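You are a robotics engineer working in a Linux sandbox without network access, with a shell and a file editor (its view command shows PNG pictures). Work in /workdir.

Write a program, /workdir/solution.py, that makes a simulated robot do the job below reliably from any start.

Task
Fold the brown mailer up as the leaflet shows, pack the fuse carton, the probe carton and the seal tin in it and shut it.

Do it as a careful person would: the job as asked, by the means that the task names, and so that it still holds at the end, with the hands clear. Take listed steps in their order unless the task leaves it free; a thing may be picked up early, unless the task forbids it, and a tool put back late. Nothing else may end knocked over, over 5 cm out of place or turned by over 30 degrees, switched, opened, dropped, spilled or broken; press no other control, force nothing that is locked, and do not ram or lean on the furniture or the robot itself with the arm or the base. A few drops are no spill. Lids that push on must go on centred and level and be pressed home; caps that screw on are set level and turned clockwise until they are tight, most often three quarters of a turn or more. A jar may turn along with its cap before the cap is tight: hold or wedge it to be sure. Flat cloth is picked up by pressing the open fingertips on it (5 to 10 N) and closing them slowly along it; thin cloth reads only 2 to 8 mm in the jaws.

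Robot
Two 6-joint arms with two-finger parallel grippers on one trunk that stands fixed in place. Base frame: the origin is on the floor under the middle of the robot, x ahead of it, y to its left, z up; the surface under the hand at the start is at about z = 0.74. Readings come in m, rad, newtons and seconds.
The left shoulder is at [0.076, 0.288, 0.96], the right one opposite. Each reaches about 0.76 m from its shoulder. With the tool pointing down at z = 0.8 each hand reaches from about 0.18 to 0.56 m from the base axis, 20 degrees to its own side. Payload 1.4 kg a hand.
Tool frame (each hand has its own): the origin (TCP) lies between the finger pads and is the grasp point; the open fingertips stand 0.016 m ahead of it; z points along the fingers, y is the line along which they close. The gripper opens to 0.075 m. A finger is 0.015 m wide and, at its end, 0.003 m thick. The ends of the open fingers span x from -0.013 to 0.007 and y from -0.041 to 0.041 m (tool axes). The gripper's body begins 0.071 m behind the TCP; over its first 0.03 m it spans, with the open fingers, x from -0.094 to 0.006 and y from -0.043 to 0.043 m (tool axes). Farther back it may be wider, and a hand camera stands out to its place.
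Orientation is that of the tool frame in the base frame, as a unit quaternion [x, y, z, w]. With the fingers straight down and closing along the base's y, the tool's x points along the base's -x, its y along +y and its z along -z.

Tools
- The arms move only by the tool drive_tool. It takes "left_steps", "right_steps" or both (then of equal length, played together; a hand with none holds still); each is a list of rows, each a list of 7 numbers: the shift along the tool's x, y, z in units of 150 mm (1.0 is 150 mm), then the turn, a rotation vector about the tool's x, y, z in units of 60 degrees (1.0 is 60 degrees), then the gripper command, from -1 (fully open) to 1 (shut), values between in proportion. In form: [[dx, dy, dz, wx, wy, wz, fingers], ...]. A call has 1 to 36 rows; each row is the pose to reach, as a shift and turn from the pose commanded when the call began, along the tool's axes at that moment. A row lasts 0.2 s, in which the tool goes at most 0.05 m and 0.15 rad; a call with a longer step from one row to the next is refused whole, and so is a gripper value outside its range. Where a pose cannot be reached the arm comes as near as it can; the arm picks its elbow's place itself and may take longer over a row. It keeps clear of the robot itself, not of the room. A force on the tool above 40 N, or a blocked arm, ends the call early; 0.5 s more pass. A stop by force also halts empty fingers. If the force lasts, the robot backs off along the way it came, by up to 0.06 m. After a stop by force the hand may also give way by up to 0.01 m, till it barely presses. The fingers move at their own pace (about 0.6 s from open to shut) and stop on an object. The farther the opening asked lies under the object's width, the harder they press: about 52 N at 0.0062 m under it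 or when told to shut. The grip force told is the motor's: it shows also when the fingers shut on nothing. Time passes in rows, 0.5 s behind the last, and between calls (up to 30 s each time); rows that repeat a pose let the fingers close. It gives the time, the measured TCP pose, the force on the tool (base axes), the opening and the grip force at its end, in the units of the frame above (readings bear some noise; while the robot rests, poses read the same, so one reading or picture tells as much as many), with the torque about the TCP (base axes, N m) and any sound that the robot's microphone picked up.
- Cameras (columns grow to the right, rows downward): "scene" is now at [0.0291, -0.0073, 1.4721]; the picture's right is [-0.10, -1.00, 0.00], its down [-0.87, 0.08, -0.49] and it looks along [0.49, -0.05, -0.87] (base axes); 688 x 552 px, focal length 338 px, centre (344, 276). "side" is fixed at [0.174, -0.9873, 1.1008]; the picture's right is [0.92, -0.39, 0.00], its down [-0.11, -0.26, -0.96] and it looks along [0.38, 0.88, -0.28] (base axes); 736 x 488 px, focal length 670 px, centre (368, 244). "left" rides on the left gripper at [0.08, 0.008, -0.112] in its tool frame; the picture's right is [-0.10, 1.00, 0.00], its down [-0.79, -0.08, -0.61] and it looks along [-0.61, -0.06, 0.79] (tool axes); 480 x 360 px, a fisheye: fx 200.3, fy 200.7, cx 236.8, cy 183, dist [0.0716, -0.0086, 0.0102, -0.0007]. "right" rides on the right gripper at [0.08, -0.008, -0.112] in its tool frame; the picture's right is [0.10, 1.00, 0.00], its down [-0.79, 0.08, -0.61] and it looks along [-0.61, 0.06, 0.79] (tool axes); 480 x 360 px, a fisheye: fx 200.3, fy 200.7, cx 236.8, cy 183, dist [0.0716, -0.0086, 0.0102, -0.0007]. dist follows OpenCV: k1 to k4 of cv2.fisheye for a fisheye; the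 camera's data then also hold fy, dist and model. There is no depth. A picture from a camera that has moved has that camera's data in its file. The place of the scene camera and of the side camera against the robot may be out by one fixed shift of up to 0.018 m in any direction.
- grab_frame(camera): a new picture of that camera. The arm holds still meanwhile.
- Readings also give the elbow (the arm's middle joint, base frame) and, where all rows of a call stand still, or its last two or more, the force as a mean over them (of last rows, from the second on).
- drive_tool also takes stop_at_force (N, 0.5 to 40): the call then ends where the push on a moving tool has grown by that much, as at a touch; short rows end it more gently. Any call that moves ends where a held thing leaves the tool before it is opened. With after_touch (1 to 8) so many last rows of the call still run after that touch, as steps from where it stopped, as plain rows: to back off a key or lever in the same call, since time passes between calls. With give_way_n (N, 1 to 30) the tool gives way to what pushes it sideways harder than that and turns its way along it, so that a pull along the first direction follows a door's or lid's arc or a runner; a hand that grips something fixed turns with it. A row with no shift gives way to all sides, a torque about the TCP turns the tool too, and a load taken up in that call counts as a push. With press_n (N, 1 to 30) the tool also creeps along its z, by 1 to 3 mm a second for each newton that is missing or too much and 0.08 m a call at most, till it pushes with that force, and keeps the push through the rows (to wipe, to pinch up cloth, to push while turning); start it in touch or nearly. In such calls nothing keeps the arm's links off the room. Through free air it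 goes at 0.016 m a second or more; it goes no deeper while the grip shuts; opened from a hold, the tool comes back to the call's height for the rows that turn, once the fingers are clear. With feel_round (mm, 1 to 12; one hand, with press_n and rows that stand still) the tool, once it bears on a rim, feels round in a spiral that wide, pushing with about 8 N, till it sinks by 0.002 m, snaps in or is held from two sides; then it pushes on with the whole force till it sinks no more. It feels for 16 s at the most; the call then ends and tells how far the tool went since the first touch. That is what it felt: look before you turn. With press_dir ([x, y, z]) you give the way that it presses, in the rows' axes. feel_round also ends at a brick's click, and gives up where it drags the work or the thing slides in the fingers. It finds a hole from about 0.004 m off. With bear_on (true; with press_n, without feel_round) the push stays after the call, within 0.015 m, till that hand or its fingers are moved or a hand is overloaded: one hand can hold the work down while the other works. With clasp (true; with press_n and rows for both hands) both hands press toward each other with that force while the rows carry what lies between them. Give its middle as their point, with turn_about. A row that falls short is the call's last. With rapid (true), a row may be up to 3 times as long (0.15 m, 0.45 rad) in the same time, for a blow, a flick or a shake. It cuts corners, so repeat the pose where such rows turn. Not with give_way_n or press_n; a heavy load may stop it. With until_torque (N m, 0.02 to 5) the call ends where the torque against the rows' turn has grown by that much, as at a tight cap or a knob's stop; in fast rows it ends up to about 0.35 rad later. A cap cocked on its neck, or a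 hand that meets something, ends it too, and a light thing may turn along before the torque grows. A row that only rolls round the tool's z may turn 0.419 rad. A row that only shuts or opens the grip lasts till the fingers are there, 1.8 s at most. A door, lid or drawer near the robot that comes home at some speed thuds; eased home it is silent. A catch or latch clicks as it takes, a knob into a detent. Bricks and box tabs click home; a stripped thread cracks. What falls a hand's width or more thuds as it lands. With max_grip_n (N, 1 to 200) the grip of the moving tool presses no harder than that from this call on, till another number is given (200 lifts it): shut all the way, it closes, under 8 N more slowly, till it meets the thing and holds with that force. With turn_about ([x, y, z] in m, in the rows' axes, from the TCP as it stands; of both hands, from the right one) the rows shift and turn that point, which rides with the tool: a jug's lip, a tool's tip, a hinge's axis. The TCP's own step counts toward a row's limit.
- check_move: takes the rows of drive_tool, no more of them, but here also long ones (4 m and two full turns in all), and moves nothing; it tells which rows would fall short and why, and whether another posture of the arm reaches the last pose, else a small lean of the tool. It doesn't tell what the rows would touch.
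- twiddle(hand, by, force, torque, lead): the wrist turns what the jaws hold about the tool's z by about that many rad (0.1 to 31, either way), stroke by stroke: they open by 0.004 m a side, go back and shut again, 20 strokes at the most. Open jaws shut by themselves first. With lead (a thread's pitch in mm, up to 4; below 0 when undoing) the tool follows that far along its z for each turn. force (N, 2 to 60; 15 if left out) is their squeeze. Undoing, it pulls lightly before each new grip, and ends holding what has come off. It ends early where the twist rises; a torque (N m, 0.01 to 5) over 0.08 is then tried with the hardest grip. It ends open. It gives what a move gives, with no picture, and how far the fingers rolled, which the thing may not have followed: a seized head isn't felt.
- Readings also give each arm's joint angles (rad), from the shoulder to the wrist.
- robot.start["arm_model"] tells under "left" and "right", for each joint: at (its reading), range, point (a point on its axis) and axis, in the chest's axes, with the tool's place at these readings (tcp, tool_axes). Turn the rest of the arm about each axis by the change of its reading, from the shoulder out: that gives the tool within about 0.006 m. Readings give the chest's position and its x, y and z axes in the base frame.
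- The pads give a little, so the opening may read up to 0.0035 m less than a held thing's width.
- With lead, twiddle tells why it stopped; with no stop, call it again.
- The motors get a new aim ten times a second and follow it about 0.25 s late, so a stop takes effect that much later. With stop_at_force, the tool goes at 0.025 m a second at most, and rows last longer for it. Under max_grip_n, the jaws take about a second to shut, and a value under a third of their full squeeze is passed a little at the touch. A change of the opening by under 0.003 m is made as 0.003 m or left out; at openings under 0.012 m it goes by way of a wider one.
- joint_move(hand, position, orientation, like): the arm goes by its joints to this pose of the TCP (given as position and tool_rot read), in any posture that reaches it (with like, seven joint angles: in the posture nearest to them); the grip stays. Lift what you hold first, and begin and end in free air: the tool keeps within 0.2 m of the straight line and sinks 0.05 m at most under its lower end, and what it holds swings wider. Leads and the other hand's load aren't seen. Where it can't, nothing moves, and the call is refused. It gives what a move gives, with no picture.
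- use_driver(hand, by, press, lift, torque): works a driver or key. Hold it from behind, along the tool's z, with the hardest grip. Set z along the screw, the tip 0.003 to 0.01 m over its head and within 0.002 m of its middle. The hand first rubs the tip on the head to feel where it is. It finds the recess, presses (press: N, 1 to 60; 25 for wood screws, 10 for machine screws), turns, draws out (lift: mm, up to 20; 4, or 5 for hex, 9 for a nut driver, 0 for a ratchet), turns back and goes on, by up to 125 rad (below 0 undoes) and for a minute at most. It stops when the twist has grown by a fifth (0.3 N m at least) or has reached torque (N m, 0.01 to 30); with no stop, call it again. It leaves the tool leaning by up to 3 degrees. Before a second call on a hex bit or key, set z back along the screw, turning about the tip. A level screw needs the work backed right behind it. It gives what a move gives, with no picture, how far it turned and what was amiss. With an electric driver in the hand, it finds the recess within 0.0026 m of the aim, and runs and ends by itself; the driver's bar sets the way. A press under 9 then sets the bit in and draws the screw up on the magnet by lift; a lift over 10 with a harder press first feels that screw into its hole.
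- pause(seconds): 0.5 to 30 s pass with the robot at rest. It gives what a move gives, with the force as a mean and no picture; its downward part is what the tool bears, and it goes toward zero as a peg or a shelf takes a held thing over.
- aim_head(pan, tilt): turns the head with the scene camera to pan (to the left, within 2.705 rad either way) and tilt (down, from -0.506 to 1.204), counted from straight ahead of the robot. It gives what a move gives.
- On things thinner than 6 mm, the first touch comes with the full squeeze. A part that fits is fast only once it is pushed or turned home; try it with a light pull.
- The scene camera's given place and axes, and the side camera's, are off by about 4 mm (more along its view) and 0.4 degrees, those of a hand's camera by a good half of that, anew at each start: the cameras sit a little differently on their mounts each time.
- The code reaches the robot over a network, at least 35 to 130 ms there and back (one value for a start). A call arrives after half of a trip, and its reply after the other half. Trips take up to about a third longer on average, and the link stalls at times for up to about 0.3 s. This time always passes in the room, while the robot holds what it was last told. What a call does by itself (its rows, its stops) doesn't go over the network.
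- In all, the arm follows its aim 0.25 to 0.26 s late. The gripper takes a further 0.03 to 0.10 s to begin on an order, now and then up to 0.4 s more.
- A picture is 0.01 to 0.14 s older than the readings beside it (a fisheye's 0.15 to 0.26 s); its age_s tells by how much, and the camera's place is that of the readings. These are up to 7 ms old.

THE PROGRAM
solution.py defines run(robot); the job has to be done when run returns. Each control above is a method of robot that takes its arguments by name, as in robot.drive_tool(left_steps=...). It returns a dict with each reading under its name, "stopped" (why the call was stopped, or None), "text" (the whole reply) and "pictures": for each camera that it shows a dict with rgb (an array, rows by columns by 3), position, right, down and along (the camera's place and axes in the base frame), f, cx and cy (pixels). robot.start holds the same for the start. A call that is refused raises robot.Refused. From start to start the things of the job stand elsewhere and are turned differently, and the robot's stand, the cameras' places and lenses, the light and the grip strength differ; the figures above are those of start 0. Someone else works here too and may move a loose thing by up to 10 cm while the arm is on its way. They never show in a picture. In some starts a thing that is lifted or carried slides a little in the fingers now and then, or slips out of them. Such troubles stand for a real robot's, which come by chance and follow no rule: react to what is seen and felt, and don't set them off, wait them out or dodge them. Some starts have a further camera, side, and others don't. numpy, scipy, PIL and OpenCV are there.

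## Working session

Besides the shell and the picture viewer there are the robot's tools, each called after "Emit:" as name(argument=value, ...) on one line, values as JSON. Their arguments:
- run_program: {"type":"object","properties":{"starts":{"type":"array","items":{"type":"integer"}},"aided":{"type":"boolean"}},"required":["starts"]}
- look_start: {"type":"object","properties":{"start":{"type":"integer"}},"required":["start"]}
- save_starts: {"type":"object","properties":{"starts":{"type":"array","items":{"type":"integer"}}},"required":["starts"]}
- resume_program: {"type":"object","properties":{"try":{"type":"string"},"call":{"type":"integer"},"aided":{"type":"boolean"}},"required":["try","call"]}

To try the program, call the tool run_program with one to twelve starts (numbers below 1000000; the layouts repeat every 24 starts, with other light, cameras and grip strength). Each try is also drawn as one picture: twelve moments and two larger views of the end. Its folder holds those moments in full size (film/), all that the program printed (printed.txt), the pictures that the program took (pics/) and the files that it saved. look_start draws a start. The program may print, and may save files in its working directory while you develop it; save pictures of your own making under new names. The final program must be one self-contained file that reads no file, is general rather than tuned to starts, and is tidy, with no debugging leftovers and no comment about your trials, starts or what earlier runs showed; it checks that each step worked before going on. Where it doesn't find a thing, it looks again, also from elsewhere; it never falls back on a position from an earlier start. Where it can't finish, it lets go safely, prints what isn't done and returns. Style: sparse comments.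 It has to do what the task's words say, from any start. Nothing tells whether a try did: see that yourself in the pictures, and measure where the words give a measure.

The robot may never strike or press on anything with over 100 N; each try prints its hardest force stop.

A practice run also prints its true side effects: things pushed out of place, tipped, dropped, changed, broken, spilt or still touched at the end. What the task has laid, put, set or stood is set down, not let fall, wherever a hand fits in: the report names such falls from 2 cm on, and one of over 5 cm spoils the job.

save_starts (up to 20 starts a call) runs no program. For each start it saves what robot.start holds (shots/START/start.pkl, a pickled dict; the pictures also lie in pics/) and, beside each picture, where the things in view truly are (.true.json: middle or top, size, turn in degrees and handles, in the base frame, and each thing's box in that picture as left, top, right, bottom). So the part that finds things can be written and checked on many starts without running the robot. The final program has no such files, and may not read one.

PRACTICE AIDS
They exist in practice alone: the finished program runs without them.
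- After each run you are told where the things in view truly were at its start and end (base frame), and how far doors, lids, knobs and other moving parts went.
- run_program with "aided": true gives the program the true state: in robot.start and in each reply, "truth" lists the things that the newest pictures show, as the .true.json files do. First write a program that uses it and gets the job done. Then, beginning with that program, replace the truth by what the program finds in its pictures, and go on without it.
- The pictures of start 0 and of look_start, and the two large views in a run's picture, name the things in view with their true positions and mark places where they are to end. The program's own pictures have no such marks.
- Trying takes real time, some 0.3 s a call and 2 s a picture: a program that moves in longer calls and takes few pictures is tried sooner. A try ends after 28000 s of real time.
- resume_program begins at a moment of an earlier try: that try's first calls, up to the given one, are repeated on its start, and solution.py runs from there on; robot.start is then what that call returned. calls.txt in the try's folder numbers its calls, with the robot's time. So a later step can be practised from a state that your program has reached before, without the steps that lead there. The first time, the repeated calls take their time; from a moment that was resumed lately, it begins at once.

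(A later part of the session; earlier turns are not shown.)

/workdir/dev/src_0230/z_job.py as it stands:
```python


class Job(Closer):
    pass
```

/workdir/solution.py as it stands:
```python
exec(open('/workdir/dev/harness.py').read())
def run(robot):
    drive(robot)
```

```bash
cd /workdir/dev; cat src/z_job.py; cat harness.py
```

```text
PIVOT = vec(0, 55, 0)
BLANK = np.vstack([ring for _, ring in RIMS.values()])
WORK_ZONE = block((200, 600), (-365, 330), [BENCH])


class Job(Packer):
    """The job, step by step; each step is checked in pictures and repeated where it fell short."""

    station = None

    def step(self, what, act, check, tries=3):
        left = 3 * tries
        while left > 0:
            try:
                self.keep_station()
                act()
            except Moved:
                left -= 1
                continue
            except Failed as trouble:
                print(f"trying to {what}: {trouble}")
                self.park()
            left -= 3
            self.note(what)
            if check():
                return
        raise Failed(f"could not {what}")

    def shows(self, arm, crease, least, low, high, **more):
        return self.look("scene", arm.name, scan={crease: (low, high)}, **more).angles[crease] >= least

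    def survey(self):
        self.park()
        for pan in (0.0, 0.35, -0.35, 0.0):
            self.rig.take(self.robot.aim_head(pan=pan, tilt=1.05))
            pic = self.eyes.picture("scene")
            self.box = self.box or find_blank([pic])
            self.stand = find_stand(pic) if self.stand is None else self.stand
            if self.box and self.stand is not None:
                break
        else:
            raise Failed("could not find the blank and the leaflet's stand")
        if pan:
            self.rig.take(self.robot.aim_head(pan=0.0, tilt=1.05))
        self.look(shift=20)
        self.calibrate(6)
        self.park()
        self.look()
        pic = self.pics[0]
        self.stand = next(T for T in (find_stand(pic), self.stand) if T is not None)
        near, left = find_bench(pic)
        self.limits = (near, near + 560), (apply(self.stand, BOARD[0] * EX)[1] - 40, left)
        self.standing = stand_balls(self.stand)
        for item in self.items:
            self.seek(item)

    def clearance(self, T):
        rim = apply(T, BLANK)
        return min(apart(balls(rim, 0), self.standing[self.standing[:, 2] < BENCH + 10]), rim[:, 0].min() - 85)

    def hub(self):
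        """Where the flat blank can be turned right round."""
        low = self.standing[self.standing[:, 2] < BENCH + 10]
        places = [vec(max(375, self.limits[0][0] + 100), y, BENCH) for y in range(0, 160, 10)]
        return max(places, key=lambda place: min(apart(balls([place], 275), low), 15))

    def clear_bench(self):
        """Sets the items aside that lie where the blank will pass or the hands will work."""
        disc = [self.hub() + 295 * rot(EZ, a) @ EX for a in range(0, 360, 15)]
        zone = ConvexHull(np.vstack([WORK_ZONE, disc, apply(self.box.T, BLANK)])[:, :2]).equations

        def clear(item):
            return (item.corners()[:, :2] @ zone[:, :2].T + zone[:, 2]).max(1).min() > 0

        def seen_clear(item):
            self.park()
            self.seek(item)
            return clear(item)

        for item in sorted(self.items, key=lambda item: item.T[0, 3]):
            if not clear(item):
                self.step(f"set the {item.name} aside", lambda: self.set_aside(self.known(item), zone), partial(seen_clear, item), 5)

    def known(self, item):
        if item.T is None:
            self.seek(item)
        return item

    def slide_toward(self, goal):
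        """One leg of the way on which the mailer, still mostly flat, is slid to a pose."""
        start, (left, right) = self.box.T, self.rig.arms.values()
        turn, flat = wrap(yaw_of(goal) - yaw_of(start)), self.box.angles["back"] < 20
        way = (self.hub() if flat and abs(turn) > 30 else apply(goal, PIVOT)) - apply(start, PIVOT)
        way *= min(1, 200 / (np.linalg.norm(way) + 1))
        legs = [(share, np.clip(turn, -most, most), [left, right]) for share, most in ((1, 65), (1, 45), (1, 25), (0.5, 25), (1, 0))]
        for share, angle, arms in legs + [(share, 0, [arm]) for share in (1, 0.5) for arm in (left, right)]:
            R = rot(EZ, yaw_of(start) + angle)
            poses = swing(start, pose(apply(start, PIVOT) + share * way - R @ PIVOT, R), PIVOT, angle)
            if flat and min(map(self.clearance, poses)) < min(5, self.clearance(start) - 2):
                continue
            if self.slide(poses, arms):
                return
        raise Failed("no place on the card suits the fingers")

    def bring(self, goal, near=14.0):
        """Moves the mailer to a pose by the means that suit its state."""
        def there():
            shift, turn = gap(self.box.T, goal)
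            return shift < near and turn < near / 3.5

        def leg():
            if self.box.angles["outer-"] > 80:
                self.hold_wall(self.rig.left, 0, goal)
            else:
                self.slide_toward(goal)

        def seen_there():
            self.park()
            self.look(shift=20)
            return there()

        self.station = None
        if not there():
            self.step("move the mailer", leg, seen_there, 10)
        self.station = goal

    def keep_station(self):
        if self.station is not None and self.box.angles["lid"] < 30:
            shift, turn = gap(self.box.T, self.station)
            if shift > 35 or turn > 12:
                self.park()
                self.bring(self.station)

    def raise_back(self):
        """With the lid to the right: starts the front wall and the tuck flap, and folds the back wall up."""
        left, right = self.rig.arms.values()

        def start_front():
            self.hold(right, -25, -15, self.axes(-1, (-80, 50, 180)), 16)
            self.pry(left, "front", (-25, -129.3), {"front": 52}, 10, self.axes(-1, (90, 9, 180), (90, -5, 180)))

        def start_tuck():
            self.hold(left, 0, 195, self.axes(-1, (110, 55, 200)), 14)
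            self.pry(right, "tuck", (0, TUCK_END), {"tuck": 46}, 10, self.axes(-1, (-90, 9, 180), (-90, -5, 180)))

        def lift_back():
            self.hold(left, 0, 20, self.axes(-1, (80, 50, 180)), 14)
            angles = np.linspace(self.box.angles["back"], 85, 12)
            way = self.get_under(right, "back", "tuck", (0, TUCK_END - 18), angles, self.axes(-1, (-90, 50, 180)), {"lid": 7})
            self.fold_along(right, way, angles, "back", 0)

        def crease_back():
            self.hold(left, 0, -48, self.axes(-1, (73, 65, 173)), 16, self.box.but({"back": LIMIT, "front": 0}))
            keys = self.axes(-1, (-87, 73, -170), (-90, 45, 180), (-49, 26, -173))
            self.crease(right, "back", "lid", (0, 200), keys, 20, bent={"lid": self.box.angles["lid"] + 5})
            self.withdraw(left, self.box.dir(0, -25, 25))
            self.park(left)

        flaps = {"lid": 4, "tuck": 4}
        self.step("start the front wall", start_front, partial(self.shows, left, "front", 8, 0, 40), 4)
        self.step("start the tuck flap", start_tuck, partial(self.shows, right, "tuck", 9, 0, 30), 4)
        self.step("lift the back wall", lift_back, partial(self.shows, right, "back", 20, 0, 60, loose=flaps))
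        self.step("fold the back wall", crease_back, partial(self.shows, right, "back", 68, 20, 100, loose=flaps))

    def turn_to_front(self):
        goal = flat_pose(440, 0, -90)

        def turned():
            self.park()
            return gap(self.look(shift=20, loose={"back": 4, "lid": 3, "front": 3}).T, goal)[1] < 25

        self.station = None
        self.step("turn the mailer", lambda: self.lead_by_tuck(self.rig.right, pose(-16 * EX) @ goal), turned, 2)
        self.bring(goal, 22.0)

    def raise_front(self):
        left, right = self.rig.arms.values()

        def crease_front():
            self.hold(left, 21, 25, self.axes(1, (10, 47, 180)), 14, self.box.but({"front": 138}))
            angles = np.linspace(self.box.angles["front"], 138, 12)
            keys = self.axes(1, (100, 45, 0), (134, 50, -7), (164, 57, -14))
            self.fold_along(right, self.get_under(right, "front", "front", (59, -116), angles, keys), angles, "front", 20)

        self.step("fold the front wall", crease_front, partial(self.shows, right, "front", 55, 0, 100, loose={"back": 4}))

    def fold_ears(self, arm):
        m = -arm.side

        def fold(wall, ear):
            self.hold(self.rig.other(arm), -m * 15, 0, self.axes(m, (2, 40, 181)), 12)
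            if wall == "front":
                y, end, keys = -84, 128, self.axes(m, (170, 60, -56), (158, 57, -76), (169, 40, -90))
            else:
                y, end, keys = 84, LIMIT, self.axes(m, (167, 59, -87), (131, 38, -102), (108, 29, -113))
            self.crease(arm, ear, ear, (m * 140, y), keys, 5, end, {wall: self.box.angles[wall] + 2}, 0.7)

        for wall in ("front", "back"):
            ear = wall + "_ear" + SIDE[m]
            self.step(f"fold the {arm.name} {wall} ear", partial(fold, wall, ear),
                      partial(self.shows, arm, ear, 65, 0, 100, loose={"front": 3, "back": 3}))

    def roll_side(self, arm):
        m, other = -arm.side, self.rig.other(arm)
        outer, top, inner = list(rolled(m))[:3]
        clicks = self.rig.clicks

        def hold_floor():
            self.hold(other, -m * 15, 0, self.axes(m, (12, 37, 175)), 15, self.box, self.box.but({outer: 100, inner: 80}))

        def start():
            hold_floor()
            self.pry(arm, inner, (m * EDGE_X, 0), {inner: 46}, 9, self.axes(m, (110, 25, -90), (90, 30, -90)))

        def lift():
            hold_floor()
            angles = np.linspace(self.box.angles[outer], 88, 10)
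            keys = self.axes(m, (168, 53, -94), (161, 50, -96), (134, 41, -109))
            self.fold_along(arm, self.get_under(arm, outer, inner, (m * 222, 0), angles, keys, {inner: 28, top: 8}), angles, outer, 3)

        def roll():
            self.free(other)
            if self.box.angles["outer" + SIDE[-m]] > 80:
                self.hold_wall(other, -m)
            else:
                self.hold_ears(other, -m, (0, 62, 180))
            if self.box.angles[top] < 20:
                self.break_top(arm, m)
                self.look("scene", arm.name, loose={outer: 5, top: 6, inner: 6})
            if self.box.angles[outer] > 80:
                above = self.astride(arm, m, 36.0)
                self.approach(arm, above, 55 * EZ - 30 * above.T[:3, 2])
            elif not self.roll_in(arm, m):
                raise Failed("the wall stuck")
            self.seat(arm, m)

        def locked():
            self.park()
            if self.rig.clicks >= clicks + 2:
                self.box = self.box.but(rolled(m) | {"front": 88, "back": 88})
                return self.look()
            guesses = [{outer: a, top: b, inner: c} for a, b, c in product(range(30, 91, 15), range(0, 91, 22), range(15, 106, 22))]
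            self.look(guesses=guesses, loose={outer: 6, top: 6, inner: 6, "front": 6, "back": 6})
            return False

        self.step(f"start the {arm.name} side", start, partial(self.shows, arm, inner, 8, 0, 40, loose={outer: 3}), 4)
        self.step(f"lift the {arm.name} side", lift, partial(self.shows, arm, outer, 30, 0, 70, loose={inner: 5}))
        self.step(f"roll the {arm.name} side in", roll, locked)

    def fill(self):
        def seen_packed(item):
            self.park()
            self.look()
            self.seek(item)
            return item.packed

        self.bring(flat_pose(405, 0, -90))
        for item, places in zip(self.items, ((-46, -46), (13, -1), (55, 43))):
            self.seek(item)
            self.step(f"pack the {item.name}", lambda: self.pack(self.known(item), *places), partial(seen_packed, item), 5)

    def shut(self):
        left, right = self.rig.arms.values()

        def fold_wing(arm):
            m = -arm.side
            self.hold_wall(self.rig.other(arm), 0)
            self.look("scene", self.rig.other(arm).name)
            self.fold_wing(arm, m, self.axes(m, (175, 59, -105), (166, 65, -84), (132, 75, -78)))

        def square(wing):
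            self.park()
            return self.look(scan={wing: (0, 120)}, loose={"lid": 6, "tuck": 4, wing: 6}).angles[wing] >= 90

        def tuck_in():
            self.park(right)
            if self.box.angles["lid"] < 33:
                self.lower_lid(left, self.axes(-1, (180, 45, -90)), 76)
                self.look("scene", "left", scan={"lid": (0, 60)}, loose={"tuck": 8})
            self.back_up(left, self.axes(1, (-15, 52, 180)))
            self.tuck_in(right)

        def tucked():
            self.withdraw(left)
            self.park(left)
            guesses = [{"lid": a, "tuck": b} for a, b in ((20, 60), (32, 60), (42, 60), (50, 68), (60, 105), (70, 102), (80, 96))]
            return self.look("scene", "right", guesses=guesses, loose={"lid": 8, "tuck": 8}).angles["tuck"] > 85

        def closed():
            self.park()
            return self.look(scan={"lid": (30, 92)}).angles["lid"] > 84

        for arm in (right, left):
            self.step(f"fold the {arm.name} wing", partial(fold_wing, arm), partial(square, "wing" + SIDE[-arm.side]))
        self.step("fold the tuck flap", lambda: self.fold_tuck(left, self.axes(-1, (180, 45, -90))),
                  partial(self.shows, left, "tuck", 48, 10, 80, loose={"lid": 8}))
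        self.step("tuck the flap in", tuck_in, tucked, 4)
        self.step("press the lid shut", lambda: self.press_shut(right, self.axes(1, (140, 35, -40)), 10), closed)

    def stages(self):
        left, right = self.rig.arms.values()
        return [
            ("finding the things", self.survey),
            ("making room", self.clear_bench),
            ("placing the blank", lambda: self.bring(flat_pose(385, 37, 180))),
            ("calibrating", lambda: self.calibrate(3)),
            ("the back wall", self.raise_back),
            ("turning the mailer", self.turn_to_front),
            ("the front wall", self.raise_front),
            ("the right ears", lambda: self.fold_ears(right)),
            ("the left ears", lambda: self.fold_ears(left)),
            ("the right side", lambda: self.roll_side(right)),
            ("the left side", lambda: self.roll_side(left)),
            ("packing", self.fill),
            ("shutting the lid", self.shut),
        ]


def run(robot):
    job = Job(robot)
    stages = job.stages()
    try:
        while stages:
            stages[0][1]()
            stages.pop(0)
        print("The mailer is folded, packed and shut.")
    except (Failed, robot.Refused) as trouble:
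        print(f"Stopped: {trouble}. Not done: {', '.join(name for name, _ in stages)}.")
        try:
            job.park()
        except (Failed, robot.Refused):
            print("The hands could not be taken back.")
# development harness: exec'd by solution.py during experiments
import builtins
exec(open('/workdir/dev/env.py').read())
_out=open('out.txt','w')
def log(*a): builtins.print(*a,file=_out,flush=True)
class Proxy:
    def __init__(s,robot,n=0): s._r=robot; s.start=robot.start; s.n=n; s.Refused=robot.Refused; s.rec=[]; s.truth=robot.start.get('truth'); s.t=robot.start.get('time_s',0)
    def __getattr__(s,k):
        f=getattr(s._r,k)
        def call(**a):
            r=f(**a); s.n+=1; s.t=r.get('time_s',s.t)
            if r.get('truth'): s.truth=r['truth']
            s.rec.append((s.n,k,a,r))
            if k in('drive_tool','pause','joint_move'):
                for l in r['text'].split('\n'):
                    if not any(w in l for w in('_position','_rot','_force:','_torque','_width','_joint','_elbow','chest','head pan','time_s','joints allow','mean force','mean torque','stops so far')): log(f'   ![{s.n}]',l[:220])
            return r
        return call
    def save(s): pickle.dump((s.start,s.rec),open('log.pkl','wb'))
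import signal,threading
def watchdog(seconds):
    def bark():
        import faulthandler
        log('WATCHDOG'); faulthandler.dump_traceback(file=_out); os._exit(3)
    t=threading.Timer(seconds,bark); t.daemon=True; t.start()
watchdog(float(os.environ.get('DOG',1200)))
def checkpoint(job,name,**extra):
    r=job.robot; job.robot=job.rig.robot=None; pics=job.__dict__.pop('pics',None)
    pickle.dump((r.n,dump_state(job),extra),open(f'cp_{name}.pkl','wb')); job.robot=job.rig.robot=r; job.pics=pics; log(f'== checkpoint {name} call {r.n} t={r.t:.0f}')
def dump_state(o):
    if type(o).__name__ in('Bench','Folder','Job','Rig','Eyes','Arm','Aim','Mailer','Chain','Item'): return ('OBJ',type(o).__name__,{k:dump_state(v) for k,v in vars(o).items() if k not in('rig','left','right','reply') or type(o).__name__ in('Bench','Folder','Job')})
    if isinstance(o,dict): return {k:dump_state(v) for k,v in o.items()}
    if isinstance(o,list): return [dump_state(v) for v in o]
    return o
def load_state(o):
    if isinstance(o,tuple) and len(o)==3 and isinstance(o[0],str) and o[0]=='OBJ':
        c=globals().get('Job',Folder) if o[1] in('Bench','Folder','Job') else globals()[o[1]];x=c.__new__(c);x.__dict__.update({k:load_state(v) for k,v in o[2].items()});return x
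    if isinstance(o,dict): return {k:load_state(v) for k,v in o.items()}
    if isinstance(o,list): return [load_state(v) for v in o]
    return o
def restore(robot,path):
    n,state,extra=pickle.load(open('/workdir/runs/'+path+'.pkl','rb'));job=load_state(state)
    job.robot=job.rig.robot=Proxy(robot,n);job.eyes.rig=job.rig;job.rig.left,job.rig.right=job.rig.arms.values();job.extra=extra;job.rig.__dict__.setdefault('clicks',0);job.rig.recovering=False;[a.__dict__.setdefault('unsure',False) for a in job.rig.arms.values()];return job
def tell(job,tag='',cam='scene',grab=True):
    if grab: job.robot.grab_frame(camera=cam)
    T={t['name']:t for t in job.robot.truth};b=T.get('brown mailer',{})
    log(f'[{job.robot.n}]',tag,'box',[round(1000*v) for v in b.get('centre',[])],b.get('yaw'),b.get('tilt'),' '.join(f"{SHORT[k[13:]]}={t['now']:.0f}" for k,t in T.items() if 'now' in t and abs(t['now'])>.6))
    return {SHORT[k[13:]]:t['now'] for k,t in T.items() if 'now' in t}
def say(job,arm,tag=''):
    B=inv(job.box.T);R=B[:3,:3]
    log(f'[{job.robot.n}]',tag,arm.name[0],'at',apply(B,arm.spot()),'off',R@(arm.spot()-arm.aim.spot()),'push',R@arm.push(),'felt',-R@arm.felt[:3],'w %.1f'%arm.width)
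def _note(job,tag,arm=None,cam=None):
    if arm: say(job,arm,tag)
    if not job.robot.truth: return
    if tag=='found':
        T={t['name']:t for t in job.robot.truth}
        log(f'[{job.robot.n}] found',' | '.join(f"{i.name[:4]} "+('None' if i.T is None else f"{i.T[:2,3]} {yaw_of(i.T):.0f}{' IN'+str(apply(inv(job.box.T),i.T[:3,3])) if i.packed else ''}")+(f" ({[round(1000*v) for v in T[i.name]['centre']]} {T[i.name].get('yaw')} {T[i.name].get('tilt')})" if i.name in T else '') for i in job.items))
    elif arm and not os.environ.get('QUICK'): tell(job,tag,cam or arm.name)
    elif not arm: log(f'[{job.robot.n}] -- {tag}')
Folder.note=_note
print=log
def drive(robot,first=0,last=99,cp=None,prepare=None):
    import traceback
    job=restore(robot,cp) if cp else Job(Proxy(robot));t0=time.time()
    if prepare: prepare(job)
    try:
        for i,(name,f) in enumerate(job.stages()):
            if first<=i<=last:
                f();checkpoint(job,str(i+1));log('== DONE',i,name,f'real {time.time()-t0:.0f}')
                if i==0: log('stand',job.stand[:2,3],yaw_of(job.stand),'limits',np.array(job.limits).ravel(),'doubt',[round(job.eyes.doubt(a,a.chain.ik(pose((400,0,760),axes(-EZ,-EX)))),1) for a in job.rig.arms.values()])
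    except Exception as e:
        log('== FAILED',name,repr(e)); log(''.join(traceback.format_tb(e.__traceback__)[-1 if isinstance(e,Failed) else -4:]))
        try: job.robot.grab_frame(camera='side'); job.park()
        except Exception as e: log('park',repr(e))
    return job
_stroke=Bench.stroke
def stance_of(job,R,mirror=1):
    z,x=job.box.T[:3,:3].T@R[:,2],job.box.T[:3,:3].T@R[:,0];c=x-z*x[2]/z[2]
    return tuple(int(round(v)) for v in(np.degrees(np.arctan2(z[1],mirror*z[0])),np.degrees(np.arccos(-z[2])),np.degrees(np.arctan2(c[1],mirror*c[0]))))
def _logged_stroke(job,arm,stations,keys,*a,**k):
    try: return _stroke(job,arm,stations,keys,*a,**k)
    finally:
        if job.last_room[0]<4 or job.last_room[1]>25:
            log('   stroke',arm.name,'room %.0f bend %.0f'%job.last_room,[stance_of(job,R) for R in keys])
            if os.environ.get('SEARCH'): search(job,arm,stations,keys)
def search(job,arm,stations,keys):
    rng=np.random.default_rng(0);idx=np.linspace(0,len(stations)-1,len(keys)).round().astype(int);found=[]
    def rooms(ks): return [job.room(arm,p(R),th) for (p,th),R in zip(stations,between(ks,len(stations)))]
    log('      nominal',np.array(rooms(keys)))
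    for i,R0 in zip(idx,keys):
        c=[]
        for _ in range(1500):
            R=job.axes(1,(rng.uniform(-180,180),75*rng.random()**.7,rng.uniform(-180,180)))[0];r=job.room(arm,stations[i][0](R),stations[i][1])
            c.append((min(r,16)-.03*gap(pose(R=R),pose(R=R0))[1],round(r),stance_of(job,R)))
        log('      key',i,[x[1:] for x in sorted(c,reverse=True)[:4]])
Bench.stroke=_logged_stroke
def compare(job,tag=''):
    T={t['name']:t for t in job.robot.truth or []};tr={SHORT[k[13:]]:t['now'] for k,t in T.items() if 'now' in t};b=job.box
    log(f'[{job.robot.n}] fit {tag} m={b.match:.2f} n={sum(b.seen.values()):.0f}',b.T[:3,3],'%.1f'%yaw_of(b.T),'| true',[round(1000*v) for v in T.get('brown mailer',{}).get('centre',[])],T.get('brown mailer',{}).get('yaw'),' '.join(f'{k}={b.angles[k]:.0f}~{b.doubt[k]:.0f}({tr.get(k,np.nan):.0f})' for k in b.doubt if b.doubt[k]>1.5 or abs(b.angles[k]-tr.get(k,b.angles[k]))>3 or k in job.asked))
    for p in job.pics: cv2.imwrite(f'fit_{job.robot.n}_{p.name}.jpg',overlay(p,b,2)[...,::-1],[cv2.IMWRITE_JPEG_QUALITY,88])
_look=Bench.look
def _logged_look(job,*a,**k):
    b=_look(job,*a,**k);job.asked=list(k.get('scan') or [])+list(k.get('loose') or [])
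    compare(job)
    return b
Bench.look=_logged_look

_travel=Rig.travel
def _logged_travel(rig,arm,goal,things,margin=15.):
    try: return _travel(rig,arm,goal,things,margin)
    except Failed:
        for tag,aim in(('from',arm.aim),('to',goal)):
            q=arm.chain.ik(aim.T)
            if q is None: log('   travel',tag,'no ik',aim.T[:3,3]); continue
            S=Shape(arm.chain,q,aim.width);log('   travel',tag,aim.T[:3,3],np.degrees(q).round(),'slack %.0f furn %.0f things %.0f partner %.0f'%(arm.chain.slack(q),S.from_furniture(),S.from_balls(things),S.from_balls(rig.other(arm).shape().balls())))
        raise
Rig.travel=_logged_travel
```

```bash
cd /workdir/dev; cat src/g_bench.py; cat mock.py
```

```text
def pointing(heading, tilt, camera):
    """Tool axes: fingers leaning from straight down toward heading by tilt, camera toward the given side."""
    return axes(unit(heading) * sind(tilt) - EZ * cosd(tilt), camera)


def fingertip(place, R, toward, width=0.0, force=(0, 0, 0)):
    """The aim that touches a place with the corner of the fingertips that leads toward a direction."""
    local = R.T @ toward
    point = vec(-2.5 + 8.5 * np.tanh(6 * local[0]), (width / 2 + 3) * np.tanh(6 * local[1]), 16)
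    return aim_at(place, R, width, point, force)


def between(keys, count):
    spots = np.linspace(0, len(keys) - 1, count)
    legs = np.minimum(spots.astype(int), max(len(keys) - 2, 0))
    keys = [pose(R=R) for R in list(keys) + [keys[-1]]]
    return [blend(keys[i], keys[i + 1], t - i)[:3, :3] for i, t in zip(legs, spots)]


def swing(start, goal, pivot=(0, 0, 0), turn=None):
    """Poses on the bench from start to goal along which the pivot goes straight."""
    turn = wrap(yaw_of(goal) - yaw_of(start)) if turn is None else turn
    a, b = apply(start, pivot), apply(goal, pivot)
    turns = [rot(EZ, yaw_of(start) + t * turn) for t in np.linspace(0, 1, 13)]
    return [pose(place - R @ vec(*pivot), R) for place, R in zip(np.linspace(a, b, 13), turns)]


class Bench:
    """The robot at its bench, with what it knows of the things there."""

    def __init__(self, robot):
        self.robot = robot
        self.rig = Rig(robot)
        self.eyes = Eyes(self.rig)
        self.box, self.items = None, make_items()
        self.stand, self.limits = None, None
        self.standing = balls(block(range(560, 700, 40), range(-700, 0, 40), range(760, 1000, 40)), 30.0)
        self.rng = np.random.default_rng(0)

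    @property
    def fixtures(self):
        return np.vstack([self.standing] + [item.balls() for item in self.items if item.T is not None and not item.packed])

    def obstacles(self):
        return self.fixtures if self.box is None else np.vstack([self.fixtures, card_balls(self.box)])

    def around(self, arm, *boxes, touched=()):
        """All that stands up from the bench and is in an arm's way."""
        partner = self.rig.other(arm).shape().balls() + (0, 0, 0, 14)
        return np.vstack([self.fixtures, partner] + [card_balls(box, touched, False) for box in boxes or [self.box]])

    def move(self, arm, *way, speed=60.0, **options):
        return self.rig.move({arm: way}, speed, **options)

    def travel(self, arm, goal, margin=15.0):
        self.rig.travel(arm, goal, self.obstacles(), margin)

    def approach(self, arm, aim, back):
        """Brings a hand to just before its aim, making sure on the way that the mailer has stayed put."""
        back = next((share * back for share in (1, 0.7, 0.4) if arm.reaches(aim.shifted(share * back))), back)
        self.free(arm)
        self.travel(arm, aim.but(force=(0, 0, 0)).shifted(back))
        if not self.rig.other(arm).engaged:
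            self.confirm(arm)
        arm.engaged = True
        self.move(arm, aim.but(force=(0, 0, 0)).shifted(3 * unit(back)), speed=50)

    def confirm(self, arm, allowed=4.0):
        shift, turn = gap(self.box.T, self.look("scene", arm.name).T)
        if max(shift, 1.6 * turn) > allowed:
            raise Moved("the mailer has moved")

    def withdraw(self, arm, by=None):
        aim = arm.aim.but(force=(0, 0, 0))
        by = -35 * aim.T[:3, 2] if by is None else by
        self.move(arm, aim, *[end for end in (aim.shifted(t * by) for t in (0.3, 0.65, 1)) if arm.reaches(end)], speed=80)
        arm.engaged = False

    def free(self, arm):
        """Takes a hand off whatever it presses on or holds."""
        if not arm.engaged:
            return
        here = Aim(arm.T, arm.aim.width, point=arm.aim.point)
        if arm.width > here.width + 1.5:
            self.move(arm, here, here.shifted(3 * EZ).but(width=min(arm.width + 26, OPEN)), max_grip_n=200, still=2)
        else:
            self.move(arm, here, speed=80, still=0)
        self.withdraw(arm, (85 if arm.aim.width > here.width else 45) * unit(EZ - here.T[:3, 2]))

    def park(self, *arms):
        arms = arms or sorted(self.rig.arms.values(), key=lambda arm: -arm.T[2, 3])
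        for arm in arms:
            self.free(arm)
        for arm in arms:
            aside = Aim(pose((230, arm.side * 520, 1000), axes(-EZ, vec(-1, -arm.side * 0.7, 0))), arm.aim.width)
            if gap(arm.T, aside.T)[0] > 20:
                self.travel(arm, aside)

    def room(self, arm, aim, things):
        """How far an aim keeps from joint limits (a degree counts as 3 mm), furniture and things."""
        q = arm.chain.ik(aim.T)
        if q is None or arm.chain.slack(q) < 0 or apply(aim.T, TIP)[2] < BENCH - 2:
            return -100.0
        shape = Shape(arm.chain, q, aim.width)
        return min(3 * arm.chain.slack(q), shape.from_furniture(tips=False), shape.from_balls(things))

    def stroke(self, arm, stations, keys, want=13.0, freedom=(1, 1, 1)):
        """Aims through the stations, each a way to place the hand and the things around it then.

        The hand turns through the key axes, which are bent as far as it takes to get room."""
        def aims(bends):
            turned = [R @ expm(np.radians(b)) for R, b in zip(keys, bends)]
            return [place(R) for (place, _), R in zip(stations, between(turned, len(stations)))]

        def score(bends, bar):
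            cost, least = 0.12 * np.linalg.norm(bends), want
            for aim, (_, things) in zip(aims(bends), stations):
                least = min(least, self.room(arm, aim, things))
                if least - cost <= bar:
                    break
            return least - cost, least

        rng, bends = np.random.default_rng(1), np.zeros((len(keys), 3))
        best, least = score(bends, -np.inf)
        for size in np.geomspace(20, 3, 200):
            if least >= want:
                break
            trial = bends + size * vec(*freedom) * rng.standard_normal(bends.shape) * (rng.random((len(keys), 1)) < 0.7)
            result = score(trial, best)
            if result[0] > best:
                (best, least), bends = result, trial
        self.last_room = least, np.linalg.norm(bends)
        if least < -10:
            raise Failed(f"the {arm.name} hand has no room")
        return aims(bends)

    def teaching_view(self, arm):
        """The hand's pose above the blank whose picture tells most about the arm."""
        k = 12 * HANDS.index(arm.name)
        cov = self.eyes.cov[k:k + 12, k:k + 12]
        things = np.vstack([self.obstacles(), self.rig.other(arm).shape().balls() + (0, 0, 0, 30)])
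        rim = np.vstack([apply(F, RIMS[name][1]) for name, F in self.box.frames().items()])
        best = (0, None)
        for _ in range(400):
            place = self.box.at(0, 50, 0) + self.rng.uniform((-150, -200, 70), (120, 200, 170))
            R = pointing(rot(EZ, self.rng.uniform(0, 360)) @ EX, self.rng.uniform(0, 60), self.rng.standard_normal(3))
            aim = Aim(pose(place, R), OPEN)
            sight = apply(inv(aim.T @ arm.mount), rim)
            shown = np.mean((np.abs(sight[:, 0]) < 1.4 * sight[:, 2]) & (np.abs(sight[:, 1] + 0.3 * sight[:, 2]) < 0.8 * sight[:, 2]))
            if shown < 0.55 or arm.side * place[1] < -60 or self.room(arm, aim, things) < 40:
                continue
            q = arm.chain.ik(aim.T)
            camera = aim.T[:3, :3] @ arm.mount[:3, :3]
            A = np.hstack([arm.chain.jacobian(q, arm.mount[:3, 3])[1], block_diag(camera, camera)])
            A /= vec(1.5, 1.5, 1.5, 0.005, 0.005, 0.005)[:, None]
            gain = np.linalg.slogdet(np.eye(6) + A @ cov @ A.T)[1] * (0.5 + shown)
            best = max(best, (gain, aim), key=lambda pair: pair[0])
        return best[1]

    def calibrate(self, rounds=6):
        for _ in range(rounds):
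            names = ["scene"]
            for arm in self.rig.arms.values():
                view = self.teaching_view(arm)
                if view is not None:
                    self.travel(arm, view, 30)
                    names.append(arm.name)
            fitted = self.eyes.learn([self.eyes.picture(name) for name in names], self.box)
            self.box = fitted or self.look()

    def look(self, *names, shift=8.0, loose=None, scan=None, guesses=()):
        """Updates the mailer from new pictures; scan gives ranges for creases, guesses whole sets of angles."""
        self.pics = pics = [self.eyes.picture(name) for name in names or ["scene"]]
        scan = scan or {}
        loose = {k: 1.5 for k in ("front", "back", "lid", "tuck") if self.box.angles[k] > 5} | dict.fromkeys(scan, 4) | (loose or {})

        def fitted(box, slid, reach):
            for pic in pics:
                self.eyes.place(pic)
            return fit_mailer(pics, box, slid, loose, reach=reach)

        def scanned(box):
            box = min([box] + [box.but(angles) for angles in guesses], key=partial(mismatch, pics))
            for crease, (low, high) in scan.items():
                options = sorted(np.arange(low, high + 1, 3.0), key=lambda a: abs(a - box.angles[crease]))
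                box = min((box.but({crease: a}) for a in options), key=partial(mismatch, pics))
            return box

        def tried(box, slid, reach):
            box = fitted(scanned(fitted(box, slid, reach)), shift, (7, 5, 3, 3, 2))
            box.mismatch = mismatch(pics, box)
            return box

        found = [tried(scanned(self.box), shift, (10, 7, 5))]
        if found[0].match < 0.9:
            found += [tried(box, 25, (28, 20, 14, 10, 7, 5)) for box in (self.box, found[0])]
        if max(box.match for box in found) < 0.8:
            found.append(tried(relocate(pics[0], self.box), 25, (14, 10, 7, 5)))
        self.box = min(found, key=lambda box: box.mismatch)
        return self.box

    def dragging(self, arm, places, lean, camera):
        """Aims for a fingertip that goes through places, pointing away from its arm's foot."""
        outward = [unit((place - arm.chain.points[0]) * (1, 1, 0)) for place in places]
        return [fingertip(place, pointing(out, lean, rot(EZ, camera) @ -out), -EZ) for place, out in zip(places, outward)]

    def slide(self, poses, arms):
        """Takes the mailer through poses under pressed fingertips, if there are places on it that suit them."""
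        boxes = [self.box.but(T=T) for T in poses]
        samples = [boxes[i] for i in np.linspace(0, len(boxes) - 1, 4).round().astype(int)]
        standing = [np.vstack([self.fixtures, card_balls(box, lying=False)]) for box in samples]
        spots = [p for name, p in PRESS_SPOTS if all(abs(self.box.angles[k]) < 3 for k in lineage(name))
                 and min(box.at(*p)[0] for box in samples) > self.limits[0][0] + 25]

        def grips(arm):
            found = []
            for i in self.rng.permutation(len(spots))[:60]:
                for lean, camera in self.rng.permutation([(a, b) for a in (20, 35, 50) for b in (-80, 0, 80)]):
                    aims = self.dragging(arm, [box.at(*spots[i]) for box in samples], lean, camera)
                    if all(self.room(arm, aim, things) > 20 for aim, things in zip(aims, standing)):
                        found.append((spots[i], lean, camera, aims))
                        break
            return found

        def merit(choice):
            spread = np.linalg.norm(choice[0][0] - choice[-1][0])
            return min(spread, 220) - 0.4 * sum(np.linalg.norm(grip[0]) for grip in choice)

        def roomy(choice):
            shapes = [[Shape(arm.chain, arm.chain.ik(aim.T), 0) for aim in grip[3]] for arm, grip in zip(arms, choice)]
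            return all(a.from_balls(b.balls(1)) > 35 for a, b in zip(*shapes))

        choices = sorted(product(*map(grips, arms)), key=merit, reverse=True)
        choice = next((c for c in choices[:400] if len(c) == 1 or roomy(c)), None)
        if choice is None:
            return False
        ways = {}
        self.park(*[arm for arm in self.rig.arms.values() if arm not in arms[:1]])
        for arm, (spot, lean, camera, _) in zip(arms, choice):
            places = np.array([box.at(*spot) for box in boxes])
            aims = self.dragging(arm, places, lean, camera)
            pull = np.gradient(places, axis=0)
            pull /= np.linalg.norm(pull, axis=1, keepdims=True) + 1
            ways[arm] = [aim.but(force=8 * (0.45 * way - EZ)) for aim, way in zip(aims, pull)]
            self.approach(arm, aims[0], 30 * EZ)
        self.rig.move({arm: [way[0].but(force=-8 * EZ)] for arm, way in ways.items()}, speed=30)
        self.rig.move(ways, speed=70)
        for arm in arms:
            self.note("slid", arm)
        self.rig.move({arm: [arm.aim.shifted((arm.aim.spot() - arm.spot()) * (1, 1, 0))] for arm in arms}, speed=40)
        for arm in arms:
            self.note("slid on", arm)
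        self.box = boxes[-1]
        ends = {arm: arm.aim.shifted((arm.spot() - arm.aim.spot()) * (1, 1, 0)).but(force=(0, 0, 0)) for arm in arms}
        self.rig.move({arm: [end, end.shifted(40 * EZ)] for arm, end in ends.items()}, speed=80)
        for arm in arms:
            arm.engaged = False
        return True
# dry run of solution.py against a kinematic stand-in: python3 mock.py START
import sys,os
D='/tmp/mock'+sys.argv[1];os.makedirs(D,exist_ok=True);os.chdir(D);os.environ.setdefault('DOG','120')
exec(compile(open('/workdir/solution.py').read(),'solution.py','exec'))
STANDS=json.load(open('/workdir/dev/stands.json'));N=int(sys.argv[1]);_S=STANDS[str(N%24)]
find_stand=lambda pic: flat_pose(*_S[:3])
find_bench=lambda pic: (_S[3],_S[4])
_seat=Folder.seat
def _mock_seat(job,arm,m): job.rig.clicks+=1;_seat(job,arm,m);job.rig.clicks+=1
Folder.seat=_mock_seat
JOBS=[]
_init=Bench.__init__
def _mock_init(job,r): _init(job,r);JOBS.append(job)
Bench.__init__=_mock_init
class Mock:
    class Refused(Exception): pass
    def __init__(s,n):
        s.start=start(n);s.ch={h:Chain(s.start['arm_model'][h],s.start['chest position']) for h in HANDS}
        s.T={h:s.ch[h].tool.copy() for h in HANDS};s.w={h:75 for h in HANDS};s.t=0;s.grip={h:200 for h in HANDS};s.held={};s.items=make_items();T=truth(n);s.box=true_box(T)
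        for i in s.items: i.T=flat_pose(*np.array(T[i.name]['centre'][:2])*1000,T[i.name]['yaw'])
        s.mount={h:inv(s.T[h])@Picture(h,s.start['pictures'][h],cast=1).T for h in HANDS}
    def reply(s):
        r={'stopped':None,'text':'time_s: 0','time_s':s.t}
        for h in HANDS:
            q=s.ch[h].ik(s.T[h]);r|={h+'_position':list(s.T[h][:3,3]/1000),h+'_tool_rot':list(Rotation.from_matrix(s.T[h][:3,:3]).as_quat()),h+'_joint angles':list(np.insert(q,2,0)),h+'_width':s.w[h]/1000,h+'_gripper_force':0,h+'_force':[0,0,0],h+'_torque':[0,0,0]}
        return r
    def drive_tool(s,**a):
        for h in HANDS:
            rows=a.get(h+'_steps')
            if not rows: continue
            assert len(rows)<=36;T0=s.T[h]
            for r in rows:
                T=T0@pose(np.array(r[:3])*150,expm(np.array(r[3:6])*np.pi/3));d,t=gap(T,s.T[h]);assert d<=50 and t<=8.6,(d,t);s.T[h]=T;s.w[h]=(1-r[6])*37.5
            n=len(rows);s.grip[h]=a.get('max_grip_n',s.grip[h])
            if h in s.held:
                i,rel=s.held[h];i.T=s.T[h]@rel
                if s.w[h]>i.size[1]: del s.held[h];i.T=flat_pose(*i.T[:2,3],yaw_of(i.T))
                else: s.w[h]=i.size[1]-1
            elif s.w[h]<1 and s.grip[h]<100:
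                s.w[h]=10
                for i in s.items:
                    if np.linalg.norm(i.T[:3,3]-apply(s.T[h],TIP))<35 and s.grip[h]<10: s.held[h]=i,inv(s.T[h])@i.T;s.w[h]=i.size[1]-1
        s.t+=.2*n+.6;return s.reply()
    def joint_move(s,hand,position,orientation,like): s.T[hand]=pose(np.array(position)*1000,Rotation.from_quat(orientation).as_matrix());return s.reply()
    def pause(s,seconds): s.t+=seconds;return s.reply()
    def aim_head(s,**a): return s.reply()
    def check_move(s,**a): return {'text':'every row is in reach'}
    def grab_frame(s,camera):
        d=dict(s.start['pictures'][camera])
        if camera in HANDS:
            T=s.T[camera]@s.mount[camera];d|=dict(position=T[:3,3]/1000,right=T[:3,0],down=T[:3,1],along=T[:3,2])
        job=JOBS[-1];pic=Picture(camera,d,cast=1);pic.given=pic.T.copy();job.eyes.place(pic);m=draw_mailer(pic,(job.box or s.box).frames())
        rgb=np.where(m[...,None]>0,np.array([190,150,105],'u1'),np.array([70,70,70],'u1'))
        for i,c in zip(s.items,((230,230,230),(220,180,30),(30,90,200))): pic.fill(rgb,cv2.convexHull(pic.project(i.corners()).astype('f4'))[:,0],c)
        d['rgb']=rgb
        return {'pictures':{camera:d},'truth':None}
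def _true_q(arm):
    q=arm.chain.ik(arm.aim.T) if hasattr(arm,'aim') else None
    return arm.read_q if q is None else q
Arm.q=property(_true_q)
_restore=restore
def restore(robot,path):
    job=_restore(robot,path)
    for h,a in job.rig.arms.items(): robot.T[h]=a.commanded.copy();robot.w[h]=a.aim.width
    JOBS.append(job)
    for i,j in zip(robot.items,job.items):
        if j.T is not None: i.T=j.T.copy()
    return job
cv2.imwrite=lambda *a:None
t=time.time();run(Mock(N%24));builtins.print(''.join([l[:170].rstrip()+chr(10) for l in open('out.txt') if l[0]!='[' and 'checkpoint' not in l and ('DONE' not in l or os.environ.get('ALL'))][-25:]),'cpu',time.time()-t)
```

```bash
cd /workdir/dev; cat src/e_motion.py; ls /tmp/mock23 | grep -v jpg
```

```text
STIFFNESS = 1000 * vec(75, 75, 75, 12, 11.5, 10.5)
FRICTION = np.radians([0.15, 0.42, 0.38, 0.33, 0.28, 0.25])
FLEX = np.radians([0.06, 0.06, 0.06, 0.3, 0.3, 0.3]) / 1000
MASSES, USUAL_WEIGHT = vec(1.2, 0.9, 0.45, 0.4, 0.9), vec(0, 9300, 5100, 400, 0, 0)
TIP = vec(-3, 0, 16)
OPEN = 75.0
ROW = 0.2


class Failed(Exception):
    pass


class Moved(Failed):
    """The thing that a hand was making for is no longer where it was."""


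class Aim:
    """Where a tool should truly be, its opening, and the force it should exert at a point of it."""

    def __init__(self, T, width, force=(0, 0, 0), point=TIP, torque=(0, 0, 0)):
        self.T, self.width = T, width
        self.force, self.point, self.torque = vec(*force), vec(*point), vec(*torque)

    def but(self, **changes):
        return Aim(**(vars(self) | changes))

    def shifted(self, by):
        return self.but(T=pose(by) @ self.T)

    def spot(self):
        return apply(self.T, self.point)

    def toward(self, other, t):
        R = blend(self.T, other.T, t)[:3, :3]
        a, b = apply(self.T, other.point), other.spot()
        mixed = {k: (1 - t) * vars(self)[k] + t * vars(other)[k] for k in ("width", "force", "point", "torque")}
        return Aim(pose(a + t * (b - a) - R @ other.point, R), **mixed)


def aim_at(place, R, width, point=TIP, force=(0, 0, 0)):
    return Aim(pose(place - R @ vec(*point), R), width, force, point)


class Arm:
    """One arm, with what separates its readings and commands from where it truly is."""

    def __init__(self, name, start):
        self.name = name
        self.chain = Chain(start["arm_model"][name], start["chest position"])
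        self.side = self.chain.side
        self.offset, self.lead = np.zeros(6), np.zeros(6)
        self.read(start)
        self.commanded = self.chain.fk(self.read_q)
        self.aim, self.unsure = Aim(self.T, self.width), False
        self.engaged, self.cargo = False, None
        self.mount = inv(self.commanded) @ Picture(name, start["pictures"][name]).T

    def read(self, reply):
        def value(key):
            return np.array(reply.get(f"{self.name}_mean {key}", reply[f"{self.name}_{key}"]))

        self.read_q = self.chain.ik(pose(1000 * value("position"), Rotation.from_quat(value("tool_rot")).as_matrix()))
        if self.read_q is None:
            self.read_q = value("joint angles")[Chain.USED]
        self.width, self.squeeze = 1000 * float(value("width")), float(value("gripper_force"))
        self.felt = np.r_[value("force"), 1000 * value("torque")]

    def error(self, q, load):
        T, points, dirs = self.chain.links(q)
        centres = np.vstack([(points[1:3] + points[2:4]) / 2, points[4:], apply(T, (-35, 0, -90))])
        moments = MASSES * (centres - points[:, None]).transpose(2, 0, 1) * np.triu(np.ones((6, 5)), -1)
        weight = 9.81 * (dirs[:, 1] * moments[0].sum(1) - dirs[:, 0] * moments[1].sum(1))
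        return self.offset + FLEX * (weight - USUAL_WEIGHT - load)

    def load(self):
        """The joint torques with which the arm pushes on things."""
        q = self.chain.ik(self.commanded)
        return np.zeros(6) if q is None else STIFFNESS * (q - self.lead - self.read_q)

    @property
    def q(self):
        return self.read_q + self.error(self.read_q, self.load())

    @property
    def T(self):
        return self.chain.fk(self.q)

    def spot(self, point=None):
        return apply(self.T, self.aim.point if point is None else point)

    def push(self):
        """The force that the fingertips exert."""
        J = self.chain.jacobian(self.q, self.aim.point)[1][:3]
        return np.linalg.lstsq(J.T / FRICTION[:, None] / STIFFNESS[:, None], self.load() / FRICTION / STIFFNESS, None)[0]

    def reaches(self, aim):
        q = self.chain.ik(aim.T)
        return q is not None and self.chain.slack(q) > 1

    def shape(self):
        return Shape(self.chain, self.q, self.width)

    def resync(self):
        load = -self.chain.jacobian(self.read_q)[1].T @ self.felt
        self.commanded, self.lead = self.chain.fk(self.read_q + load / STIFFNESS), np.zeros(6)
        self.aim, self.unsure = Aim(self.T, self.aim.width, point=self.aim.point), True

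    def commands(self, aims):
        """For each aim, the lead that overcomes the joints' friction and the pose to command."""
        out, lead, before = [], self.lead, self.chain.ik(self.aim.T)
        for aim in aims:
            q = self.chain.ik(aim.T)
            if q is None:
                raise Failed(f"a place is out of the {self.name} arm's reach")
            if before is not None:
                lead = np.clip(lead + 1.5 * (q - before), -FRICTION, FRICTION)
            load = self.chain.jacobian(q, aim.point)[1].T @ np.r_[aim.force, aim.torque]
            before, q = q, q - self.error(q, load) + load / STIFFNESS + lead
            out.append((aim, lead, self.chain.fk(np.clip(q, self.chain.low + 0.01, self.chain.high - 0.01))))
        return out

    def timed(self, way, speed, spin):
        """The aims from the present one on, the share of the time at which each is due, and the rows needed."""
        aims = [self.aim] + list(way)
        cost = [0.0]
        for a, b in zip(aims, aims[1:]):
            d, turn = gap(a.T, b.T)
            push = np.linalg.norm(a.force - b.force)
            cost.append(cost[-1] + max(d / speed, turn / spin, push / 12, abs(a.width - b.width) / 120, 0.01) / ROW)
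        return aims, np.array(cost) / cost[-1], cost[-1]


def along(aims, marks, t):
    i = int(np.clip(np.searchsorted(marks, t) - 1, 0, len(aims) - 2))
    return aims[i].toward(aims[i + 1], (t - marks[i]) / (marks[i + 1] - marks[i]))


def find_path(start, goal, free, low, high):
    """Joint postures from start to goal with free straight ways between them (RRT-Connect)."""
    weight = vec(450, 450, 300, 260, 200, 130)
    rng = np.random.default_rng(0)

    def advance(a, b):
        n = 1 + int(np.linalg.norm((b - a) * weight) / 14)
        for i in range(1, n + 1):
            if not free(a + (b - a) * i / n):
                return a + (b - a) * max(i - 2, 0) / n, False
        return b, True

    if advance(start, goal)[1]:
        return [start, goal]
    trees = [([start], [None]), ([goal], [None])]

    def grow(tree, q):
        i = int(np.argmin(np.linalg.norm((np.array(tree[0]) - q) * weight, axis=1)))
        end, arrived = advance(tree[0][i], q)
        tree[0].append(end)
        tree[1].append(i)
        return end, arrived

    def branch(tree, i):
        return [] if i is None else branch(tree, tree[1][i]) + [tree[0][i]]

    for k in range(400):
        spread = vec(0.5, 0.35, 0.35, 0.5, 0.5, 0.6) * (0.5 + k / 200)
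        q = start + (goal - start) * rng.random() + spread * (rng.standard_normal(6) - vec(0, 0.7, 0.3, 0, 0, 0))
        end, _ = grow(trees[k % 2], np.clip(q, low, high))
        if grow(trees[1 - k % 2], end)[1]:
            break
    else:
        return None
    path = branch(trees[0], len(trees[0][0]) - 1) + branch(trees[1], len(trees[1][0]) - 1)[-2::-1]
    for _ in range(25):
        if len(path) < 3:
            break
        i, j = np.sort(rng.choice(len(path) - 1, 2, replace=False))
        a, b = (path[k] + (path[k + 1] - path[k]) * rng.random() for k in (i, j))
        if advance(a, b)[1]:
            path = path[:i + 1] + [a, b] + path[j + 1:]
    return path


class Rig:
    """Moves the two arms."""

    def __init__(self, robot):
        self.robot = robot
        self.arms = {name: Arm(name, robot.start) for name in HANDS}
        self.left, self.right = self.arms.values()
        self.clicks, self.recovering = 0, False

    def other(self, arm):
        return self.right if arm is self.left else self.left

    def take(self, reply):
        self.clicks += sum(line.count("click") for line in reply["text"].splitlines() if line.startswith("heard"))
        for arm in self.arms.values():
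            arm.read(reply)
        return reply

    def move(self, ways, speed=150.0, spin=36.0, still=1, resume=2, **options):
        """Leads each arm through its aims; tells whether the move ran to its end."""
        timed = {arm: arm.timed(way, speed, spin) for arm, way in ways.items()}
        pace = np.ones(int(np.ceil(max(rows for _, _, rows in timed.values()))))
        times = np.cumsum(np.r_[0.4, pace, 0.4, 0.15] if speed > 60 else pace)
        plan = {}
        for arm, (aims, marks, _) in timed.items():
            shares = times / times[-1]
            if len(aims) > 2 and len(ways) > 1:
                shares = np.interp(shares, np.linspace(0, 1, len(marks)), marks)
            plan[arm] = arm.commands([along(aims, marks, t) for t in shares])
            plan[arm] += plan[arm][-1:] * still
        return self.play(plan, resume, options)

    def play(self, plan, resume, options):
        """Sends planned commands, and takes them up again where card that left the jaws has ended a call."""
        last, steps = {arm: arm.commanded for arm in plan}, {arm: [] for arm in plan}
        for row in zip(*plan.values()):
            jumps = [gap(last[arm], T) for arm, (_, _, T) in zip(plan, row)]
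            n = max(int(max(d / 48, turn / 8.3)) + 1 for d, turn in jumps)
            for arm, (aim, lead, T) in zip(plan, row):
                steps[arm] += [(aim, lead, blend(last[arm], T, (k + 1) / n)) for k in range(n)]
                last[arm] = T
        total = max(map(len, steps.values()))
        for part in np.array_split(np.arange(total), int(np.ceil(total / 36))):
            text = self.drive({arm: [steps[arm][i] for i in part] for arm in plan}, options)
            if text is None:
                continue
            self.recover(plan)
            slipped = re.search(r"stopped in row (\d+).*held thing", text)
            if not (slipped and resume):
                return False
            first = part[0] + min(max(int(slipped[1]) - 2, 0), len(part) - 1)
            return self.play({arm: own[first:] for arm, own in steps.items()}, resume - 1, options)
        return True

    def drive(self, steps, options):
        """One call of the arms; gives the reply's text if it fell short."""
        rows = {}
        for arm, own in steps.items():
            relative = [(inv(arm.commanded) @ T, aim.width) for aim, _, T in own]
            rows[arm.name + "_steps"] = [
                [*map(float, T[:3, 3] / 150), *map(float, logm(T[:3, :3]) * 3 / np.pi),
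                 float(np.clip(1 - 2 * width / OPEN, -1, 1))] for T, width in relative]
            arm.aim, arm.lead, arm.commanded = own[-1]
        reply = self.take(self.robot.drive_tool(**rows, **options))
        return reply["text"] if reply["stopped"] or "out of reach" in reply["text"] else None

    def recover(self, moving):
        """A call that falls short resets both arms' commands, so a hand that was pressing has to press anew."""
        self.take(self.robot.pause(seconds=0.8))
        for arm in self.arms.values():
            aim = arm.aim
            arm.resync()
            if arm not in moving and np.linalg.norm(aim.force) > 1 and not self.recovering:
                self.recovering = True
                self.move({arm: [aim.shifted((arm.spot() - aim.spot()) * (1, 1, 0))]}, speed=40)
                self.recovering = False

    def settle(self, arm):
        """Makes the robot's commanded pose exactly the one that is kept here, in free air."""
        turn = Rotation.from_matrix(arm.commanded[:3, :3]).as_quat()
        try:
            self.take(self.robot.joint_move(hand=arm.name, position=(arm.commanded[:3, 3] / 1000).tolist(),
                                            orientation=turn.tolist(), like=np.insert(arm.read_q, 2, 0).tolist()))
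            arm.unsure = False
        except self.robot.Refused:
            pass

    def route(self, arm, goal, things, margin=15.0):
        """Aims that lead to the goal clear of the furniture, the other arm and the given balls."""
        chain, width = arm.chain, max(arm.width, goal.width)
        partner = self.other(arm).shape().balls() + (0, 0, 0, 15)
        things = np.vstack([things, partner])

        def room(q):
            shape = Shape(chain, q, width)
            least = min(shape.from_furniture(), shape.from_balls(things))
            if arm.cargo is None:
                return least
            cargo = balls(apply(shape.T, arm.cargo[:, :3]), arm.cargo[0, 3])
            return min(least, apart(cargo, things), (cargo[:, 2] - cargo[:, 3]).min() - BENCH)

        start, end = chain.ik(arm.aim.T), chain.ik(goal.T)
        if start is None or end is None or chain.slack(end) < 0:
            return None
        ends = [(chain.fk(q), min(room(q), margin) - 1.5) for q in (start, end)]

        def free(q):
            T = chain.fk(q)
            need = min([margin] + [least + 0.15 * gap(T, near)[0] for near, least in ends])
            return room(q) > need

        low, high = chain.low + 0.06, chain.high - 0.06
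        low[[2, 4]], high[4] = (0.55, 0.3), np.pi - 0.3
        path = find_path(start, end, free, low, high)
        if path is None:
            return None
        postures = [a + (b - a) * t for a, b in zip(path, path[1:])
                    for t in np.linspace(0, 1, 2 + int(np.abs(b - a).max() / 0.03))[1:]]
        widths = np.linspace(arm.aim.width, goal.width, len(postures) + 1)[1:]
        return [Aim(chain.fk(q), w) for q, w in zip(postures[:-1], widths)] + [goal]

    def travel(self, arm, goal, things, margin=15.0):
        for _ in range(3):
            way = self.route(arm, goal, things, margin) or self.route(arm, goal, things, margin / 3)
            if way is None:
                break
            if self.move({arm: way}, speed=220, spin=40):
                if arm.unsure:
                    self.settle(arm)
                return
        raise Failed(f"the {arm.name} arm finds no free way")
cp_1.pkl
cp_10.pkl
cp_11.pkl
cp_2.pkl
cp_3.pkl
cp_4.pkl
cp_5.pkl
cp_6.pkl
cp_7.pkl
cp_8.pkl
cp_9.pkl
out.txt
```

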